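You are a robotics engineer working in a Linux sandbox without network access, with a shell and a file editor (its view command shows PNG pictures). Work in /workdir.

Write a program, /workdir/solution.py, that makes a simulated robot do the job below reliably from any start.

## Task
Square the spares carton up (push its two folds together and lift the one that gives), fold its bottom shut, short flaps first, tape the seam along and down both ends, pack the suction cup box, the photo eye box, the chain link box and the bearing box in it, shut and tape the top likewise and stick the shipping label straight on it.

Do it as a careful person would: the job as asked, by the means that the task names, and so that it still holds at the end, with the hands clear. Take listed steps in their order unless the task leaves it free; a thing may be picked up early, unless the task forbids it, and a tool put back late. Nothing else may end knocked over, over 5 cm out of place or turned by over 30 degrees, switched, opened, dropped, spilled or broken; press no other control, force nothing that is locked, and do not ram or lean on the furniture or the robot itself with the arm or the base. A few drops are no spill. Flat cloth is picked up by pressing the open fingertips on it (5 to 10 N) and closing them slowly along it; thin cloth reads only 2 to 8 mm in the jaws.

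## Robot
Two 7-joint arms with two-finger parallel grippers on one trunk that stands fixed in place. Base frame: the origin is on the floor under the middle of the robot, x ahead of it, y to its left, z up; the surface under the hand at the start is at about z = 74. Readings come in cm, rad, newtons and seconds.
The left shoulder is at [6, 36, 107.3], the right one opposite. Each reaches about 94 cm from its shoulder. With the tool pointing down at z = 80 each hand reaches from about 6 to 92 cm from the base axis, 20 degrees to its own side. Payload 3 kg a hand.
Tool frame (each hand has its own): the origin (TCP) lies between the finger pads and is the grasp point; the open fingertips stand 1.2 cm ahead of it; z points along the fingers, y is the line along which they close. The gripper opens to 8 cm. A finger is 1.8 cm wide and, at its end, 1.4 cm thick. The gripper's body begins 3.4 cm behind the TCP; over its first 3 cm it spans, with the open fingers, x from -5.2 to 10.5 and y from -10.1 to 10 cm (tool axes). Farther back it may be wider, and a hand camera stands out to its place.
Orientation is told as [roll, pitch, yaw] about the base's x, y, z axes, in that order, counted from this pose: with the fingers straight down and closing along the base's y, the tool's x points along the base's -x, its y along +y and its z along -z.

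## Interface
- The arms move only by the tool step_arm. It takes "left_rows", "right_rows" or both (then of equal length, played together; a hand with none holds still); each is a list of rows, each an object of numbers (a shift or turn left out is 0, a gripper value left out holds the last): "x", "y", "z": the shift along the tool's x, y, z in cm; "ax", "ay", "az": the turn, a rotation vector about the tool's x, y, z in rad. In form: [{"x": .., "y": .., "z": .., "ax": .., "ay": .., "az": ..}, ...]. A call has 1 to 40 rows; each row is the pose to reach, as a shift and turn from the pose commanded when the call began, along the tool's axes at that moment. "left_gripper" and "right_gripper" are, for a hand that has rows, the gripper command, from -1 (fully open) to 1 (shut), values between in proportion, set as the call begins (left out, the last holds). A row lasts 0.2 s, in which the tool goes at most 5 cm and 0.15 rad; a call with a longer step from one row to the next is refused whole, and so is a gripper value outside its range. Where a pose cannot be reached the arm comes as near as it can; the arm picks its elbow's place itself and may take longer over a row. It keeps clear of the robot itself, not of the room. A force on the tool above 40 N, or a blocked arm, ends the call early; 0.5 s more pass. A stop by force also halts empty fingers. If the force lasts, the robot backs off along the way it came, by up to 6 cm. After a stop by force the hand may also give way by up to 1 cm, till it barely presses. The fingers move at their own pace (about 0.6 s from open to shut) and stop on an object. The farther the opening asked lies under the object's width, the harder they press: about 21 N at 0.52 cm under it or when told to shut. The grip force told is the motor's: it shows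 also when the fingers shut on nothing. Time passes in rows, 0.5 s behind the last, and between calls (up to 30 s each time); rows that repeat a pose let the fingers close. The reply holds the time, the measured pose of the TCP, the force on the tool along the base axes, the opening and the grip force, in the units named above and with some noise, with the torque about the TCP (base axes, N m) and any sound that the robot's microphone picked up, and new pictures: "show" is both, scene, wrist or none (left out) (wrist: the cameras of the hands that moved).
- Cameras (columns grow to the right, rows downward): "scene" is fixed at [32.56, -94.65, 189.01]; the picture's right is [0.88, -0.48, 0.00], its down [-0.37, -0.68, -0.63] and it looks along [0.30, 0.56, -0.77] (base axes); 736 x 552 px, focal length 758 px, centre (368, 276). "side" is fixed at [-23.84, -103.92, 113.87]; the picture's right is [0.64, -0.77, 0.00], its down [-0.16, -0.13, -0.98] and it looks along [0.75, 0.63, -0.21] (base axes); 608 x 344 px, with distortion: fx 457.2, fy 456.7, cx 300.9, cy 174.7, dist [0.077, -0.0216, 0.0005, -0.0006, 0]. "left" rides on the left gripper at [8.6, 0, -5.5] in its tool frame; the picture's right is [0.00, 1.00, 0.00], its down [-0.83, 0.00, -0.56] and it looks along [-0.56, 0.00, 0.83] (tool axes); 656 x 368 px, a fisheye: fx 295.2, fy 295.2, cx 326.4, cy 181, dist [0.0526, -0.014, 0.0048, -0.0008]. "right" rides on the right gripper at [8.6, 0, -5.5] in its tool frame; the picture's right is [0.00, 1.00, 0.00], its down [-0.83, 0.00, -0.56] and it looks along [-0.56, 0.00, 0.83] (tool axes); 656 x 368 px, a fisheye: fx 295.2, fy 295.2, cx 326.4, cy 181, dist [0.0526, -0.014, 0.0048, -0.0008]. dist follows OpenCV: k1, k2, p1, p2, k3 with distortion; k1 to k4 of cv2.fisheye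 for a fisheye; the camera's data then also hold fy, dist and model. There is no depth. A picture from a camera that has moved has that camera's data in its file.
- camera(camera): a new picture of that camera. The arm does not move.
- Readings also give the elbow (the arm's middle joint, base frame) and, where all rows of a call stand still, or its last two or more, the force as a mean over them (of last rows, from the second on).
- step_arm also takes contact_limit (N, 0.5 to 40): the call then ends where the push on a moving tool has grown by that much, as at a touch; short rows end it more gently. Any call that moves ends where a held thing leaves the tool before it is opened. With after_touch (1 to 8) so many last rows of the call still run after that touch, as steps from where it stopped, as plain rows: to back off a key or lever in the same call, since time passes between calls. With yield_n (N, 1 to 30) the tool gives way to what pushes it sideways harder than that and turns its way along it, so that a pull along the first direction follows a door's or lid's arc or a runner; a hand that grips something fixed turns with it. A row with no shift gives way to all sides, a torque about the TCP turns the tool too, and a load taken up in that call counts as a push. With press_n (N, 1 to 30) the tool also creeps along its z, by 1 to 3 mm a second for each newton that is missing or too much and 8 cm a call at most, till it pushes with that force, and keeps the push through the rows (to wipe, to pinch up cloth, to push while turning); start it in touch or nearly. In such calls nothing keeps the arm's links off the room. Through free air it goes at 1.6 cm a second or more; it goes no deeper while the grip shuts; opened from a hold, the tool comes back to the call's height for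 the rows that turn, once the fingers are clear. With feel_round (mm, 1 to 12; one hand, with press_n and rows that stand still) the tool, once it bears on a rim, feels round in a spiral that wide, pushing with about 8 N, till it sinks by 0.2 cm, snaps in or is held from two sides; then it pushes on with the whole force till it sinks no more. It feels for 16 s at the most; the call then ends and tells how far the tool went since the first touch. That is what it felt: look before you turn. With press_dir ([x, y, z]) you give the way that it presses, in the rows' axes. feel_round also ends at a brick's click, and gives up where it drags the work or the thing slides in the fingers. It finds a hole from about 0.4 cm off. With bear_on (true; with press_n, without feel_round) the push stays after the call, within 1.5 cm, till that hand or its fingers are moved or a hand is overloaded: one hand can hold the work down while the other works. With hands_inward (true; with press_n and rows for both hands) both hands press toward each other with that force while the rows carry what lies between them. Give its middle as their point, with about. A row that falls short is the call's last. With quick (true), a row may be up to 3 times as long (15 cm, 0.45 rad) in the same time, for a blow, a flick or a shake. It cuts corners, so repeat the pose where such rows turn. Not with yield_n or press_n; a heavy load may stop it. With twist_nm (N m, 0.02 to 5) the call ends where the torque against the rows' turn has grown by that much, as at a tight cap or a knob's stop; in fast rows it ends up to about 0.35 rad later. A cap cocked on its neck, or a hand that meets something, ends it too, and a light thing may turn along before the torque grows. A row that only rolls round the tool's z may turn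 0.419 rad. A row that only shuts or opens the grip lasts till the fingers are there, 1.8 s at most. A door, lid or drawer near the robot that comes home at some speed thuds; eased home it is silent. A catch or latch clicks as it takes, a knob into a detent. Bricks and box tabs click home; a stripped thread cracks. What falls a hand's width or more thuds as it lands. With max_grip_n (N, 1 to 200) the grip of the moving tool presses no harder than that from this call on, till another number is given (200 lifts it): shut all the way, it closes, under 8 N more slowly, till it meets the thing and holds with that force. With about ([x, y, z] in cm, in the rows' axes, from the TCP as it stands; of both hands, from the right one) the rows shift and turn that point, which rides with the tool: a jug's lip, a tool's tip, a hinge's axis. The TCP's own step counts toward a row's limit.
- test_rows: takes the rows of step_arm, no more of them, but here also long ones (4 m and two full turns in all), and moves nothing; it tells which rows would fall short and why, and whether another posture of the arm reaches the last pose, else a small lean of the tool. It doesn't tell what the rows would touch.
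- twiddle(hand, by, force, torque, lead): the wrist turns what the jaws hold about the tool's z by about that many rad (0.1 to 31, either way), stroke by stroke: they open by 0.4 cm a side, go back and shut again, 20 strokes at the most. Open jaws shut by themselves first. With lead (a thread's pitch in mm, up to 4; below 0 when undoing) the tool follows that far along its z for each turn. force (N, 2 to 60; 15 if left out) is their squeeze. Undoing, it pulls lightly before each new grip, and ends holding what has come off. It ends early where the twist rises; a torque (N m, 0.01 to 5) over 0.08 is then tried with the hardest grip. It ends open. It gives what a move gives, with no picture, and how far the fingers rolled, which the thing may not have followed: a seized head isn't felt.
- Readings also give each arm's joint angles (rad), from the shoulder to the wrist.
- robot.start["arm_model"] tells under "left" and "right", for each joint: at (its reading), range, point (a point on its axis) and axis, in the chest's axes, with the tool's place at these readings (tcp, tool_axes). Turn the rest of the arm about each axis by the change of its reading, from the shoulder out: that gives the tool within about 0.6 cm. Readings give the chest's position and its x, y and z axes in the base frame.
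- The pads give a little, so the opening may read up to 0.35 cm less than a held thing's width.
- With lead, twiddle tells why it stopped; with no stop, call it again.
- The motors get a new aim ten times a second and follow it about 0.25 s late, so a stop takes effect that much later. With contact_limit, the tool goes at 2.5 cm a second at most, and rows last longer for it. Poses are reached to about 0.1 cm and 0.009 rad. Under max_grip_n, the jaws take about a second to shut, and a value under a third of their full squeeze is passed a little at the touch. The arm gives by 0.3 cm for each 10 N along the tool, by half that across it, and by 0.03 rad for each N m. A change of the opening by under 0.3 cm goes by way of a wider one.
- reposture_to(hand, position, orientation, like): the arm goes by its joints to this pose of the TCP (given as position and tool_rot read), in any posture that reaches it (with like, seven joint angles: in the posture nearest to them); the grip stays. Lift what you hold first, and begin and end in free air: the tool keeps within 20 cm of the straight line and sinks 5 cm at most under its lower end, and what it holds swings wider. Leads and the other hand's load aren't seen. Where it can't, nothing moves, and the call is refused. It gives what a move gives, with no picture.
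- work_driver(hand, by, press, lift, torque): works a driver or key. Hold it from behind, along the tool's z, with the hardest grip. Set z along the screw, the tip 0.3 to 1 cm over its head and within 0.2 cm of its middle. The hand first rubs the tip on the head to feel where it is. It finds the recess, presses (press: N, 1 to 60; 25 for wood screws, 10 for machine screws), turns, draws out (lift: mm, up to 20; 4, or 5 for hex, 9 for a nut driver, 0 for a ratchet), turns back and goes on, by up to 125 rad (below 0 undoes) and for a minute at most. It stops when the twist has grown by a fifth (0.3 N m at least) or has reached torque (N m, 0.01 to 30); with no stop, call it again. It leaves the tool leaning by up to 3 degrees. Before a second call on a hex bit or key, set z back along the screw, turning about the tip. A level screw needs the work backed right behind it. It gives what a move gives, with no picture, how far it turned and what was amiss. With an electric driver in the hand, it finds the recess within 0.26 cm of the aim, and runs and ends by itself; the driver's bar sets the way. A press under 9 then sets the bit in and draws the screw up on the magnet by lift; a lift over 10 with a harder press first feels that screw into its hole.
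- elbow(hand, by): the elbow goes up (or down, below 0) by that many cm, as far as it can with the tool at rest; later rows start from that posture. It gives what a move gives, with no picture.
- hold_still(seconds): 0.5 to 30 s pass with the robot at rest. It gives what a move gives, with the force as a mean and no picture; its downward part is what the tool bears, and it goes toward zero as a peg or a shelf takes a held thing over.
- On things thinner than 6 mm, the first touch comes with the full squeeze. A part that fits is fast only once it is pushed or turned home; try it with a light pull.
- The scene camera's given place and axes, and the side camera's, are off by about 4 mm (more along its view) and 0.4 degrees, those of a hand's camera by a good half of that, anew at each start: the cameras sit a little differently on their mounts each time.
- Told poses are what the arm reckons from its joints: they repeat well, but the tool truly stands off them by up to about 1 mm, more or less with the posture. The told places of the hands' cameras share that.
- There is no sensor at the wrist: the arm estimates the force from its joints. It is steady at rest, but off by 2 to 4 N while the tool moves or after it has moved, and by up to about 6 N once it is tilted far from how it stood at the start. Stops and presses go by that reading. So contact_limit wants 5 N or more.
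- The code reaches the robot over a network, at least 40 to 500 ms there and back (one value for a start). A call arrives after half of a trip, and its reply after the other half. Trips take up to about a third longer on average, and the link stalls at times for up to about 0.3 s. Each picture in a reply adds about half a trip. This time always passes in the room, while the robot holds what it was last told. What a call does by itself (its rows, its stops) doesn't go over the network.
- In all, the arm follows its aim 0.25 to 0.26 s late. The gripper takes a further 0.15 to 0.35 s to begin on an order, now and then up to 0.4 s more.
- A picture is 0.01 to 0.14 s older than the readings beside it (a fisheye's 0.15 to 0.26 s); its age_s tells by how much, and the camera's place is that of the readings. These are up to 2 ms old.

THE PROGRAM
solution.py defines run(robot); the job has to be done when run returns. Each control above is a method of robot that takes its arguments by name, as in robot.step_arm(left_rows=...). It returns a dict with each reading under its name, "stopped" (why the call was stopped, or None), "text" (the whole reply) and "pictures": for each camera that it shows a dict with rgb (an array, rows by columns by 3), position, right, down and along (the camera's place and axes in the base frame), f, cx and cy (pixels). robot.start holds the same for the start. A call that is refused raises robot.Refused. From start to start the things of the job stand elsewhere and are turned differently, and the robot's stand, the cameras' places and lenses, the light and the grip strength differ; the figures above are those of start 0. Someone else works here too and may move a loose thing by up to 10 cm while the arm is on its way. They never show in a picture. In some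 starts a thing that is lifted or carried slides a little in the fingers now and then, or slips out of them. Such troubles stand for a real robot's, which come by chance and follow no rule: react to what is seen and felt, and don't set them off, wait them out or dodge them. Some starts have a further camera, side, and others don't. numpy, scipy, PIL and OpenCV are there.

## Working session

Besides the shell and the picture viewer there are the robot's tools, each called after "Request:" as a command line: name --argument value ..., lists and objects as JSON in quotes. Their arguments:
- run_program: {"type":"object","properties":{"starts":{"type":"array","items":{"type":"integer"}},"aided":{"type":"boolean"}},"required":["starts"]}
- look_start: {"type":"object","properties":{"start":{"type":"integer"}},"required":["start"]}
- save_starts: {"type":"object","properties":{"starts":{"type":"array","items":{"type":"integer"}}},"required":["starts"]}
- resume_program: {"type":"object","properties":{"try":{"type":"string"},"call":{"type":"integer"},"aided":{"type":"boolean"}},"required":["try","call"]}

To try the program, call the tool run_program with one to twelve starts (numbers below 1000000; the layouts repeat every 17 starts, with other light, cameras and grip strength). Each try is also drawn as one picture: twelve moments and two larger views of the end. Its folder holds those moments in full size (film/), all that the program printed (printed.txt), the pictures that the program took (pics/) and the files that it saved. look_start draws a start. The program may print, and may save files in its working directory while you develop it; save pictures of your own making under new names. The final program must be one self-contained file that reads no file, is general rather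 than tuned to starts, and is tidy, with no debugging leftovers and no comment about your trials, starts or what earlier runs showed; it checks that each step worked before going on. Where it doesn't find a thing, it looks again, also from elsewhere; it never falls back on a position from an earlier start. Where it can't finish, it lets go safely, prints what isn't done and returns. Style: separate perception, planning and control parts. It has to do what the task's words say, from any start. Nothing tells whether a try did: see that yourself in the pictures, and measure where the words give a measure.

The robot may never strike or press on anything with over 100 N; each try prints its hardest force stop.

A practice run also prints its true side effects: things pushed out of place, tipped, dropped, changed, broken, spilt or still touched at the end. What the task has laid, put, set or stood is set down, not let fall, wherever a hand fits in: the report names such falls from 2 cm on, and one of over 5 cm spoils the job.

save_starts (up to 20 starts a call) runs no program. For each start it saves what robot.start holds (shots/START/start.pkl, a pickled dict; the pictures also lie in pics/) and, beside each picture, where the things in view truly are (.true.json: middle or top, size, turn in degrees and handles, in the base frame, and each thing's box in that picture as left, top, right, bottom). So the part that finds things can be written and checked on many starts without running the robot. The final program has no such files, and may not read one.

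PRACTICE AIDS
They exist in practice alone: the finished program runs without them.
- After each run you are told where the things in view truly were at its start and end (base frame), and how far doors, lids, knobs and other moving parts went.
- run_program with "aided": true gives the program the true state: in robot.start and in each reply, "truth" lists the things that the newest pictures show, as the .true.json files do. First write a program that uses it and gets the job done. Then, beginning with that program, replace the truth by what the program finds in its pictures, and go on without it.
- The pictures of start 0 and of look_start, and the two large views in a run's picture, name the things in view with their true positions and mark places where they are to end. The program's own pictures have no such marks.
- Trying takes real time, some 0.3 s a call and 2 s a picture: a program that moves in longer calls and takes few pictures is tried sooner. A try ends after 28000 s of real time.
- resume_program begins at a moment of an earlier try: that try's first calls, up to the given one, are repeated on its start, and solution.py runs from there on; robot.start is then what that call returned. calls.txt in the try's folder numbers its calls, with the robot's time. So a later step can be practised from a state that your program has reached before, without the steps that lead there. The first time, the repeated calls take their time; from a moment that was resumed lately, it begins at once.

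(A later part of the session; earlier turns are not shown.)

```bash
cd /workdir && wc -l src/* && cat src/9_job.py
```

```text
    28 src/0_head.py
   158 src/1_geometry.py
   288 src/2_things.py
   138 src/3_arm.py
    91 src/4_camera.py
   109 src/5a_fitting.py
   188 src/5b_finding.py
   509 src/6_routines.py
   507 src/7_places.py
   171 src/8_control.py
   523 src/9_job.py
     4 src/mk.sh
  2714 total


# ===================================================================== the job

TRIES = 4
CLEAR_Z = 104.0         # above all things of the job
SURVEY = {LEFT: [((72, 12), 180), ((70, 8), 235), ((70, 8), 100)],          # places on the bench, and from which side
          RIGHT: [((78, -56), 180), ((72, -30), 180), ((72, -30), 270), ((72, -30), 110)]}


class Job:
    def __init__(self, robot):
        self.arms = Arms(robot)
        self.world = self.layout = None
        self.gun_grip = GUN_GRIP
        self.gun_place = None       # where the gun was taken from, till it is back

    def steps(self):
        def bottom(carton):
            return to_shut(carton, self.layout.folding, self.layout.taping)

        def top(carton):
            return to_shut(carton, self.layout.packing, self.layout.sealing)

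        return [("finding the things", self.survey),
                ("clearing room for the carton", self.clear_room),
                ("squaring the carton up", lambda: self.work(lambda carton: to_square(carton, self.layout))),
                ("folding the bottom", partial(self.work, bottom)),
                ("taping the bottom", partial(self.tape, bottom)),
                ("turning the carton over", self.open_for_packing),
                *((f"packing the {spare.name}", partial(self.pack, spare)) for spare in SPARES),
                ("folding the top", partial(self.work, top)),
                ("taping the top", partial(self.tape, top)),
                ("sticking the label on", self.stick_label)]

    # ------------------------------------------------------------------ moving

    def obstacles(self):
        return self.world.obstacles() if self.world else [Block(at(100, 0, BENCH_Z), (50, 100, 12))]

    def go(self, paths, postures=None):
        """Takes hands to the starts of their paths, in postures that suit them; an empty hand makes way if need be."""
        arms, obstacles = self.arms, self.obstacles()
        empty = [hand for hand in HANDS if OTHER[hand] in paths and arms.loads[hand] is None]
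        for goals in [postures] if postures else start_postures(paths):
            for making_way in (None, None, *empty):
                if making_way is not None:
                    arms.travel(making_way, REST[making_way], best_posture(making_way, [REST[making_way]])[0], obstacles)
                waiting = sorted((hand for hand in paths if arms.aims[hand] is not paths[hand][0]), key=lambda hand: hand == making_way)
                if all([arms.travel(hand, paths[hand][0], goals[hand], obstacles) for hand in waiting]):
                    return
        raise Trouble("the arms find no way to the work")

    def rest(self, *hands):
        self.go({hand: [REST[hand]] for hand in hands})

    def go_to_start(self, routine):
        hands = routine[0].waypoints[0].poses()
        idle = [hand for hand in HANDS if hand not in hands and self.arms.loads[hand] is None]
        if idle and in_the_way(self.arms.balls(idle[0]), routine):
            self.rest(*idle)
        self.go({hand: path_of(hand, routine) for hand in hands})
        self.arms.play(routine[0])

    def perform(self, routine):
        for step in routine:
            self.arms.play(step)

    def close_in(self, plan, look):
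        """Goes to the start of a routine and looks from there, till the thing is where it was planned for."""
        routine = plan()
        for _ in range(TRIES):
            self.go_to_start(routine)
            look(self.arms.pictures(routine[0].waypoints[0].poses()))
            routine = plan()
            if all(self.arms.aims[hand].distance(pose) < 2 and self.arms.aims[hand].angle(pose) < 10
                   for hand, pose in routine[0].waypoints[0].poses().items()):
                return routine
        raise Trouble("the thing does not stay in its place")

    @contextmanager
    def attempt(self):
        """After a trouble the hands come clear of the work, so that it can be looked at and tried again."""
        try:
            yield
        except Trouble as trouble:
            self.note(trouble)
            self.back_off()

    def note(self, trouble):
        print(f"Trying again: {trouble}")

    def back_off(self):
        """Sets down what was just picked up and lifts the hands; they keep what they have carried away."""
        arms = self.arms
        with suppress(Trouble):
            arms.retrace()
        for hand in (hand for hand in HANDS if arms.loads[hand] is None):
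            with suppress(Trouble):
                arms.play(stroke(Waypoint(**{hand: arms.aims[hand]}), gap=min(WIDE_OPEN, arms.gap(hand) + 1.5), dwell=0.6))
        for hand in (hand for hand in HANDS if arms.aims[hand].p[2] < CLEAR_Z):
            with suppress(Trouble):
                arms.play(stroke(Waypoint(**{hand: (arms.aims[hand] @ at(z=-3)).raised(min(CLEAR_Z - arms.aims[hand].p[2], 22))})))

    def give_up(self):
        """Lowers what the hands still carry over the bench till it touches, and lets go."""
        for hand, aim in self.arms.aims.items():
            if self.arms.loads[hand] is not None:
                over = self.world.bench.well_over(aim)
                with suppress(Trouble):
                    self.arms.play(stroke(*(Waypoint(**{hand: over.raised(up)}) for up in (0, BENCH_Z + 3 - aim.p[2])), limit=TOUCH / 2))
                self.arms.emptied(hand)
        self.back_off()

    # ----------------------------------------------------------------- looking

    def view(self, target, azimuths, distance=42, slant=30):
        """Pictures of a point, by hand from these sides."""
        poses = {hand: reachable_view(hand, target, azimuth, distance, slant, self.obstacles()) for hand, azimuth in azimuths.items()}
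        poses = {hand: [pose or REST[hand]] for hand, pose in poses.items()}
        self.go(poses)
        return self.arms.pictures(poses)

    def view_bench(self, count=None, turn=0, distance=48):
        pictures = []
        for hand, views in SURVEY.items():
            self.rest(OTHER[hand])
            for place, azimuth in views[:count]:
                pictures += self.view(np.r_[place, BENCH_Z], {hand: azimuth + turn}, distance, 20)
        return pictures

    def search(self, find, pictures=()):
        """What `find` sees in these pictures or, failing that, from other places."""
        found = find(pictures) if pictures else None
        found = found or find(self.view_bench(count=2)) or find(self.view_bench(turn=30, distance=38))
        if found is None:
            raise Trouble("a thing is not to be seen")
        return found

    def survey(self):
        pictures = self.view_bench()
        self.arms.mountings, self.world = calibrated(pictures, self.search(find_world, pictures))
        self.layout = Layout(self.world)

    def look_at_carton(self, *guesses):
        guess = guesses[0]
        pictures = self.view(guess.pose.p, {LEFT: guess.pose.yaw + 115, RIGHT: guess.pose.yaw - 115}, slant=35)
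        self.world.carton = self.search(lambda pictures: find_carton(pictures, self.world, guesses), pictures)
        return pictures

    def tracked_carton(self, pictures, *in_front):
        world = self.world
        around = world.solids(without=[world.carton]) + [block for thing in in_front for block in thing.solids()]
        return track_carton(pictures, world.carton, around)

    def confirm_carton(self, pictures):
        if seen := self.tracked_carton(pictures):
            self.world.carton = seen
        else:
            self.look_at_carton(self.world.carton)

    def look_into_carton(self, spare):
        """The box as it lies in the carton, or None."""
        world, pictures = self.world, []
        for hand, side, slant in ((LEFT, 180, 8), (RIGHT, -90, 20)):
            pictures += self.view(world.carton.pose.p, {hand: world.carton.pose.yaw + side}, 36, slant)
            self.confirm_carton(pictures)
            if inside := find_packed(pictures, world.carton, spare):
                return inside
        return None

    def look_at_box(self, spare, pictures=()):
        self.world.boxes[spare] = self.search(lambda pictures: find_box(pictures, self.world, spare), pictures)

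    def look_at_gun(self, near):
        """A gun that turns up farther off gets a second look."""
        for _ in range(2):
            target = np.r_[max(near.p[0], self.world.bench.front + 12), near.p[1], BENCH_Z]
            pictures = [picture for azimuth in (130, 210) for picture in self.view(target, {RIGHT: azimuth}, 42, 20)]
            self.world.gun = self.search(lambda pictures: find_gun(pictures, self.world), pictures)
            near = self.world.gun.pose
            if norm(near.p - target) < 15:
                return

    def look_at_feeder(self, pictures=()):
        self.world.feeder = self.search(lambda pictures: find_feeder(pictures, self.world), pictures)

    # ------------------------------------------------------------------ carton

    def work(self, next_move):
        """Does what the carton needs next and looks at it again, till it needs nothing more."""
        def plan():
            move = next_move(self.world.carton)
            if move is None:
                raise Trouble("the carton has changed")
            return move[0]

        for _ in range(2 * TRIES + 1):
            if next_move(self.world.carton) is None:
                return
            result = self.world.carton
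            with self.attempt():
                routine = self.close_in(plan, self.confirm_carton)
                result = next_move(self.world.carton)[1]
                self.perform(routine)
            before, self.world.carton = self.world.carton, result
            self.look_at_carton(result, before)
        raise Trouble("the carton does not come out as it should")

    def open_for_packing(self):
        self.work(lambda carton: to_receive(carton, self.layout))

    # ------------------------------------------------------------------- boxes

    def clear_room(self):
        """Boxes that the flat carton hems in get their turn once it has been drawn near."""
        self.arrange_boxes()
        self.work(lambda carton: to_draw_near(carton, self.layout))
        self.arrange_boxes()

    def arrange_boxes(self):
        boxes = self.world.boxes
        for _ in range(TRIES * len(SPARES)):
            misplaced = [spare for spare in boxes if not well_placed(self.world, self.layout, spare, boxes[spare])]
            misplaced.sort(key=lambda spare: -boxes[spare].pose.p[1])
            if not any(map(self.shift, misplaced)) and not any(map(self.slide, misplaced)):
                return

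    def approach_box(self, spare, routine, within):
        """Goes to the start of a routine and gives the box as it is seen from there."""
        planned = self.world.boxes[spare]
        self.go_to_start(routine)
        self.look_at_box(spare, self.arms.pictures(routine[0].waypoints[0].poses()))
        box = self.world.boxes[spare] = self.world.boxes[spare].turned_like(planned)
        if box.pose.distance(planned.pose) > within or box.pose.angle(planned.pose) > 10 or norm(np.subtract(box.size, planned.size)) > 0.4:
            raise Trouble(f"the {spare.name} has been moved")
        self.go_to_start(routine)
        return box

    def take(self, spare, grasp, onward):
        box = self.approach_box(spare, taking_box(self.world.boxes[spare], grasp) + onward, 1.2)
        self.perform(taking_box(box, grasp))
        return box

    def shift(self, spare):
        """Moves a box to a better place; tells whether there was a way to try."""
        plan = shifting_plan(self.world, self.layout, spare)
        if plan is None:
            return False
        grasp, route, place = plan
        carrying, setting = carrying_box(grasp, route), setting_box(grasp, route[-1], [place.moved(up=1.5), place.moved(up=0.15)])
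        with self.attempt():
            self.take(spare, grasp, carrying + setting)
            self.perform(carrying)
            self.set_down(setting, 2.4)
            self.world.boxes[spare] = place
        self.look_at_box(spare, self.arms.pictures([grasp.hand]))
        return True

    def set_down(self, routine, short_by):
        """A box that touches just short of its place is let go there."""
        *lowering, release, leaving, lifting = routine
        (hand, goal), = release.waypoints[0].poses().items()
        try:
            self.perform(lowering)
        except Trouble:
            if self.arms.pose(hand).distance(goal) > short_by:
                raise
            release = release._replace(waypoints=[Waypoint(**{hand: self.arms.pose(hand)})])
        self.perform([release, leaving, lifting])

    def slide(self, spare):
        """Draws a box to where it can be grasped; tells whether there was a way to try."""
        routine = sliding_plan(self.world, spare)
        if routine is None:
            return False
        with self.attempt():
            self.approach_box(spare, routine, 0.8)
            self.perform(routine)
        self.look_at_box(spare, self.arms.pictures(routine[0].waypoints[0].poses()))
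        return True

    def pack(self, spare):
        world = self.world
        for _ in range(2 * TRIES):
            self.open_for_packing()
            grasp = packing_grasp(world, world.carton, spare, world.boxes[spare])
            if grasp is None:
                if not (self.shift(spare) or self.slide(spare)):
                    self.work(lambda carton: to_stand(carton, self.layout.aside, carrying=carrying_by_flaps))
                    self.arrange_boxes()
                continue
            with self.attempt():
                self.put_in(spare, grasp)
            if inside := self.look_into_carton(spare):
                world.packed[spare] = inside
                del world.boxes[spare]
                return
            self.look_at_box(spare)
        raise Trouble(f"the {spare.name} does not get into the carton")

    def put_in(self, spare, grasp):
        world, arms = self.world, self.arms

        def descent(grasp):
            return descent_into(world.carton, world.packed.values(), world.boxes[spare], grasp, SLOTS[spare])

        route = carrying_route(world, spare, grasp, descent(grasp)[0], LIFTS[-1:])
        box = self.take(spare, grasp, carrying_box(grasp, route) + setting_box(grasp, route[-1], descent(grasp)))
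        self.perform(carrying_box(grasp, route))
        planned = replace(box, pose=arms.pose(LEFT) @ grasp.tool.inverse())
        pictures = self.view(planned.pose.raised(-4).p, {RIGHT: world.carton.pose.yaw - 110}, 32, 68) + arms.pictures([LEFT])
        seen = find_held(pictures, planned, arms.pose(LEFT))
        if seen is None or seen.pose.distance(planned.pose) > 1.5 or seen.pose.angle(planned.pose) > 15:
            raise Trouble(f"the {spare.name} sits badly in the fingers")
        world.carton = self.tracked_carton(pictures, seen) or world.carton
        held = grasp._replace(tool=seen.pose.inverse() @ arms.pose(LEFT))
        self.set_down(setting_box(held, route[-1], descent(held)), 1.5)

    # -------------------------------------------------------------------- tape

    def tape(self, shutting):
        for _ in range(2 * TRIES):
            self.ready_gun()
            self.work(shutting)
            with self.attempt():
                self.take_gun()
                self.use_gun()
            if self.seam_is_taped(self.return_gun()):
                self.tidy_gun()
                return
        raise Trouble("the tape does not cover the seam and both its ends")

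    def seam_is_taped(self, pictures):
        carton = self.world.carton
        if carton.flaps == SHUT and not is_taped(pictures, carton):
            pictures += self.view(carton.pose.p, {LEFT: carton.pose.yaw + 90, RIGHT: carton.pose.yaw - 90}, 34, 45)
        return is_taped(pictures, carton)

    def ready_gun(self):
        """Sees to it that the gun lies as it can be taken; the carton makes way if need be."""
        world = self.world
        for _ in range(2 * TRIES):
            if can_be_taken(world):
                return
            if routine := to_lay_ready(world):
                with self.attempt():
                    self.go_to_start(routine)
                    self.perform(routine)
                self.look_at_gun(self.arms.pose(*routine[0].waypoints[0].poses()))
                self.look_at_carton(world.carton)
            else:
                self.work(lambda carton: to_make_way(carton, self.layout, world.gun))
                self.look_at_gun(world.gun.pose)
        raise Trouble("the tape gun lies where it cannot be taken")

    def take_gun(self):
        world = self.world
        self.look_at_gun(world.gun.pose)
        if not can_be_taken(world):
            raise Trouble("the tape gun has been moved")
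        *gripping, lifting = routine = taking_gun(world.gun)
        self.go_to_start(routine)
        self.perform(gripping)
        self.gun_place = self.gun_place or world.gun
        self.arms.play(lifting)
        world.gun, self.gun_grip = None, GUN_GRIP
        self.arms.loads[RIGHT] = balls_of(Gun(GUN_GRIP.inverse()).blocks()) + (0, 0, 0, 1.5)

    def carry_gun(self, route, last_posture):
        arms = self.arms
        if last_posture is None:
            raise Trouble("the arm does not reach there with the tape gun")
        for joints in postures_along(RIGHT, arms.joints(RIGHT), route, last_posture, arms.carried(RIGHT), self.obstacles()):
            self.go({RIGHT: [forward(RIGHT, joints)[0]]}, {RIGHT: joints})
        self.go({RIGHT: route[-1:]}, {RIGHT: last_posture})

    def return_gun(self):
        """Puts the gun back unless it has fallen, and looks at the carton and at it; gives the carton's pictures."""
        world, arms = self.world, self.arms
        for _ in range(TRIES):
            if arms.loads[RIGHT] is None:
                break
            routine = returning_gun(self.gun_place, self.gun_grip)
            route = route_from_seam(self.gun_place, world.carton, self.gun_grip)
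            with self.attempt():
                self.carry_gun(route, best_posture(RIGHT, path_of(RIGHT, routine))[0])
                self.perform(routine)
        else:
            raise Trouble("the tape gun cannot be put back")
        left_at = world.gun.pose if world.gun else arms.pose(RIGHT) @ GUN_GRIP.inverse()
        pictures = self.look_at_carton(replace(world.carton, flaps=SHUT), replace(world.carton, flaps=FOLDED))
        self.look_at_gun(left_at)
        if self.gun_place and is_at(world.gun, self.gun_place):
            self.gun_place = None
        return pictures

    def tidy_gun(self):
        for _ in range(TRIES):
            if self.gun_place is None:
                return
            self.ready_gun()
            with self.attempt():
                self.take_gun()
            self.return_gun()
        raise Trouble("the tape gun does not lie in its place")

    def use_gun(self):
        world, arms = self.world, self.arms
        ready = roller_at(world.carton, GUN_GRIP, *BEFORE_TAPING)
        self.carry_gun(route_to_seam(arms.aims[RIGHT], world.carton, GUN_GRIP), nearest_posture(RIGHT, ready.right, TAPING_POSTURE))
        pictures = self.view(ready.load.pose.p, {LEFT: 170}, 38, 60)
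        self.go_to_start(holding_shut(world.carton))
        pictures += arms.pictures([LEFT])
        gun = find_held(pictures, Gun(arms.pose(RIGHT) @ GUN_GRIP.inverse()), arms.pose(RIGHT))
        if gun is not None:
            self.gun_grip = gun.pose.inverse() @ ready.right
        if gun is None or not is_at(gun, ready.load, 4.0):
            raise Trouble("the tape gun sits badly in the fingers")
        carton = self.tracked_carton(pictures, gun)
        if carton is None:
            raise Trouble("the carton has been moved")
        self.perform(holding_shut(carton))
        world.carton = replace(carton, flaps=SHUT)
        self.run_tape(world.carton, self.gun_grip)

    def run_tape(self, carton, held):
        """One strip: up the right end, along the seam and down the left end, the left hand holding the carton."""
        arms, (_, along, up) = self.arms, carton.pose.R.T

        def roll(*stations, speed=3.0):
            nonlocal station
            waypoints = []
            for goal in np.array(stations):
                count = max(norm((goal - station)[:2]) / (speed * Arms.ROW_TIME), abs(goal - station)[2] / 4)
                waypoints += [roller_at(carton, held, *mix(station, goal, share)) for share in shares(count)]
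                station = goal
            arms.play(stroke(*waypoints, speed=20, holds=Gun.GRIP_WIDTH))

        def press(deepest, count, direction, push):
            nonlocal station
            stations = np.linspace(station, deepest, count)
            station = stations[arms.feel([roller_at(carton, held, *each) for each in stations], direction, push)]
            return station

        station = BEFORE_TAPING
        roll((-13.6, -4.2, -58))
        wall = press((-10.4, -3.8, -58), 17, -along, 6)[0]
        roll((wall, 1.1, -58), (wall - 1.3, -0.7, -58), speed=1.5)
        roll((wall - 1.1, 1.6, -30), (-10.2, 2.1, 7))
        top = press((-10.2, 0.3, 7), 13, up, 8)[1]
        roll((-4, top, 7), speed=2)
        arms.play(stroke(on_seam(carton, 5, 25, 10), speed=8))
        self.rest(LEFT)
        arms.lower_elbow(RIGHT, 20)
        roll((10.8, top, 7), (10.8, top + 0.7, 9), (12.9, top + 0.6, 70), (13.4, -0.6, 85))
        self.go({LEFT: [on_seam(carton, 0, 15, up).left for up in (12, 0)]})
        self.perform([stroke(on_seam(carton, 0, 15, 0.2), speed=7), hold_down(on_seam(carton, 0, 15, 0), 22)])
        wall = press((11.1, -0.6, 85), 16, along, 7)[0]
        roll((wall, -4.7, 85), (wall + 0.6, -4.7, 85), speed=1.5)
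        arms.play(stroke(on_seam(carton, 0, 15, 12)))
        self.rest(LEFT)
        roll((17, -4.5, 60), AFTER_TAPING[0], speed=4)

    # ------------------------------------------------------------------- label

    def stick_label(self):
        world = self.world
        for _ in range(TRIES):
            self.work(lambda carton: to_stand(carton, self.layout.labelling))
            hand = label_hand(world.feeder)
            with self.attempt():
                self.take_label(hand)
            for _ in range(TRIES):
                if self.arms.loads[hand] is not None:
                    with self.attempt():
                        self.lay_label(hand)
            if label := self.label_on_lid():
                break
        else:
            raise Trouble("the label does not get onto the carton")
        with self.attempt():
            self.go_to_start(dabbing_label(label.pose))
            self.perform(dabbing_label(label.pose))
        label = self.label_on_lid()
        if label is None or not is_at(label, Label(label_place(world.carton))):
            raise Trouble("the label does not lie straight on the carton")

    def take_label(self, hand):
        from_above = self.view(self.world.feeder.pose.p, {hand: 180}, 32, 25)
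        self.look_at_feeder(from_above)
        self.perform(self.close_in(lambda: taking_label(hand, self.world.feeder), lambda pictures: self.look_at_feeder(from_above + pictures)))
        self.arms.loads[hand] = ball_row((0, 0, 3), (0, 0, 7), 5.0, 2)

    def lay_label(self, hand):
        world = self.world
        place = label_place(world.carton, hand)
        self.go_to_start(laying_label(hand, place))
        pictures = self.arms.pictures([OTHER[hand]])
        planned = Label(place @ LABEL_PINCH @ at(5.1))
        seen = find_held(pictures, planned, place @ LABEL_PINCH @ at(axes=rx(-90))) or planned
        world.carton = self.tracked_carton(pictures, seen) or world.carton
        self.perform(laying_label(hand, label_place(world.carton, hand), planned.pose.inverse() @ seen.pose))

    def label_on_lid(self):
        place = label_place(self.world.carton)
        pictures = self.view(place.p, {RIGHT: place.heading}, 30, 10)
        self.confirm_carton(pictures)
        return find_label(pictures, label_place(self.world.carton))


def run(robot):
    job = Job(robot)
    steps = job.steps()
    for number, (_, step) in enumerate(steps):
        try:
            step()
        except (Trouble, robot.Refused) as trouble:
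            job.give_up()
            print(f"Stopped: {trouble}. Not done: {', '.join(name for name, _ in steps[number:])}.")
            break
    with suppress(Trouble):
        job.rest(*HANDS)
```

```bash
cd /workdir && cat src/8_control.py
```

```text
# ===================================================================== control

class Arms:
    """Moves the arms, and keeps track of the poses that they were last told."""

    ROW_TIME, ROW_TURN, MOST_ROWS = 0.2, 7.0, 40
    GIVE = np.array([0.015, 0.015, 0.03])   # cm for each newton, along the tool's axes

    def __init__(self, robot):
        self.robot = robot
        self.readings = robot.hold_still(seconds=0.5)
        self.aims = {hand: self.pose(hand) for hand in HANDS}
        self.mountings = {hand: at() for hand in HANDS}     # of the cameras, from their told places
        self.loads = dict.fromkeys(HANDS)                   # balls in the tool's frame
        self.ways_back = []                                 # strokes that undo the last ones

    def pose(self, hand):
        turn = Rotation.from_euler("xyz", self.readings[f"{hand}_tool_rot"]).as_matrix()
        return Pose(np.array(self.readings[f"{hand}_position"], float), turn @ hanging(180))

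    def joints(self, hand):
        return np.array(self.readings[f"{hand}_joint angles"])

    def gap(self, hand):
        return self.readings[f"{hand}_finger_gap"]

    def force(self, hand):
        return np.array(self.readings.get(f"{hand}_mean force", self.readings[f"{hand}_force"]))

    def carried(self, hand):
        balls = hand_balls(self.gap(hand))
        return balls if self.loads[hand] is None else np.vstack([balls, self.loads[hand]])

    def balls(self, hand):
        return arm_balls(hand, self.joints(hand), self.carried(hand))

    def pictures(self, hands):
        self.readings = self.robot.hold_still(seconds=0.5)
        bare = {hand: arm_balls(hand, self.joints(hand), hand_balls(self.gap(hand))) for hand in HANDS}
        return [Picture(self.robot.camera(camera=hand)["pictures"][hand], hand, self.mountings[hand], self.gap(hand), bare[OTHER[hand]])
                for hand in hands]

    def rows_of(self, step):
        """For each hand the poses of a stroke's rows, after the pose where it begins."""
        paths = {hand: [self.aims[hand]] for hand in step.waypoints[0].poses()}
        for waypoint in step.waypoints:
            legs = {hand: (paths[hand][-1], goal) for hand, goal in waypoint.poses().items()}
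            rows = max(max(start.distance(goal) / (step.speed * self.ROW_TIME), start.angle(goal) / self.ROW_TURN)
                       for start, goal in legs.values())
            for hand, (start, goal) in legs.items():
                paths[hand] += [start.toward(goal, share) for share in shares(rows)]
        return {hand: path + path[-1:] * round(step.dwell / self.ROW_TIME) for hand, path in paths.items()}

    def play(self, step):
        """Plays a stroke; raises Trouble where it is cut short."""
        paths = self.rows_of(step)
        gap_before = min(WIDE_OPEN, max(map(self.gap, paths)))
        for first in range(1, max(map(len, paths.values())), self.MOST_ROWS):
            if stopped := self.send({hand: path[first:first + self.MOST_ROWS] for hand, path in paths.items()}, step):
                break
        self.remember(step, paths, gap_before)
        self.check(stopped)
        for hand, path in paths.items():
            if step.holds is not None and not max(step.holds - 0.5, step.holds / 2) <= self.gap(hand) <= step.holds + 0.4:
                self.emptied(hand)
                raise Trouble(f"the {hand} hand does not hold what it should")
            if step.press is not None and self.pose(hand).distance(path[-1]) > 1.8:
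                raise Trouble(f"the {hand} hand did not meet what it was to press on")

    def check(self, stopped):
        """A thud may tell of a lost load before the robot does."""
        thud = "thud" in str(self.readings.get("heard"))
        for hand in HANDS:
            if f"({hand} hand): the held thing left" in str(stopped) or (thud and self.loads[hand] is not None):
                self.emptied(hand)
                raise Trouble(f"the {hand} hand has lost what it held")
        if stopped:
            raise Trouble(stopped)

    def emptied(self, hand):
        self.loads[hand], self.ways_back = None, []

    def remember(self, step, paths, gap_before):
        """Keeps the way back from as far as a stroke got; there is none past a press or a release."""
        if step.gap or step.press is not None:
            for hand in paths:
                self.emptied(hand)
            return
        rows = [Waypoint(**dict(zip(paths, poses))) for poses in zip(*paths.values())]
        misses = [sum(self.pose(hand).distance(pose) + self.pose(hand).angle(pose) / 5 for hand, pose in row.poses().items()) for row in rows]
        opening = {} if step.gap is None else {"gap": gap_before, "dwell": 0.6}
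        self.ways_back.append(stroke(*rows[max(np.argmin(misses) - 1, 0)::-1], speed=min(step.speed, 5), **opening))

    def retrace(self):
        """Undoes the last strokes, so that what was picked up is set down where it was."""
        try:
            for step in self.ways_back[::-1]:
                self.play(step)
        finally:
            self.ways_back = []

    def send(self, paths, step):
        """Gives the reason why the rows were cut short, if they were."""
        orders = {} if step.limit is None else {"contact_limit": step.limit}
        for hand, path in paths.items():
            aim = self.aims[hand]
            pressed = np.zeros(3) if step.press is None else unit(step.press) @ aim.R
            rows = [np.r_[pose.p - pressed * (pose.p @ pressed), Rotation.from_matrix(pose.R).as_rotvec()]
                    for pose in (aim.inverse() @ pose for pose in path)]
            orders[f"{hand}_rows"] = [dict(zip(("x", "y", "z", "ax", "ay", "az"), row.tolist())) for row in rows]
            if step.gap is not None:
                orders[f"{hand}_gripper"] = float(1 - 2 * step.gap / WIDE_OPEN)
            if step.press is not None:
                orders.update(press_n=float(norm(step.press)), press_dir=pressed.tolist(), bear_on=step.bear_on)
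        self.readings = self.robot.step_arm(**orders)
        stopped = self.readings["stopped"] or next((key for key in self.readings if "out of reach" in key), None)
        for hand, path in paths.items():
            self.aims[hand] = self.likely_aim(hand, path[-1]) if stopped or step.press is not None else path[-1]
        return stopped

    def likely_aim(self, hand, asked):
        """After a stop or a press, the robot aims where it stands but for what it gives under the push."""
        pose = self.pose(hand)
        return Pose(pose.to_base(-self.GIVE * (self.force(hand) @ pose.R)), asked.R if pose.angle(asked) < 1.5 else pose.R)

    def feel(self, waypoints, direction, push):
        """Goes through the right hand's waypoints till it is pushed that hard; gives the number of the last one."""
        pushes = []
        for waypoint in waypoints:
            self.play(stroke(waypoint, speed=3, dwell=0.4))
            pushes.append(self.force(RIGHT) @ direction)
            if pushes[-1] - np.median(pushes[:6]) >= push:
                break
        if pushes[-1] - min(pushes) < 0.7 * push:
            raise Trouble("nothing is felt where the carton should be")
        return len(pushes) - 1

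    def travel(self, hand, pose, posture, obstacles):
        """Takes an arm by its joints to a pose; tells whether it found a way."""
        if self.aims[hand].distance(pose) < 3 and np.abs(self.joints(hand) - posture).max() < 0.35:
            self.play(stroke(Waypoint(**{hand: pose})))
            return True
        if distance_between(arm_balls(hand, posture, self.carried(hand)), self.balls(OTHER[hand])) < 1:
            return False
        way = joint_way(hand, self.joints(hand), posture, self.carried(hand), obstacles, self.balls(OTHER[hand]))
        if way is None:
            return False
        stops = [mix(first, second, share) for first, second in zip(way, way[1:]) for share in shares(np.abs(second - first).max() / 0.9)]
        for joints in stops[:-1]:
            self.reposture(hand, forward(hand, joints)[0], joints)
        self.reposture(hand, pose, posture)
        return True

    def reposture(self, hand, pose, joints):
        """Where the robot refuses to go by its joints, the tool takes the same way in rows."""
        turn = Rotation.from_matrix(pose.R @ hanging(180)).as_euler("xyz")
        if any(hand in step.waypoints[0].poses() for step in self.ways_back):
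            self.ways_back = []
        try:
            self.readings = self.robot.reposture_to(hand=hand, position=pose.p.tolist(), orientation=turn.tolist(), like=joints.tolist())
        except self.robot.Refused:
            way = [forward(hand, mix(self.joints(hand), joints, share))[0] for share in shares(6)[:-1]] + [pose]
            self.play(stroke(*(Waypoint(**{hand: passed}) for passed in way)))
        else:
            self.aims[hand] = self.likely_aim(hand, pose) if self.readings["stopped"] else pose
            self.check(self.readings["stopped"])

    def lower_elbow(self, hand, by):
        self.readings, self.ways_back = self.robot.elbow(hand=hand, by=-by), []
```

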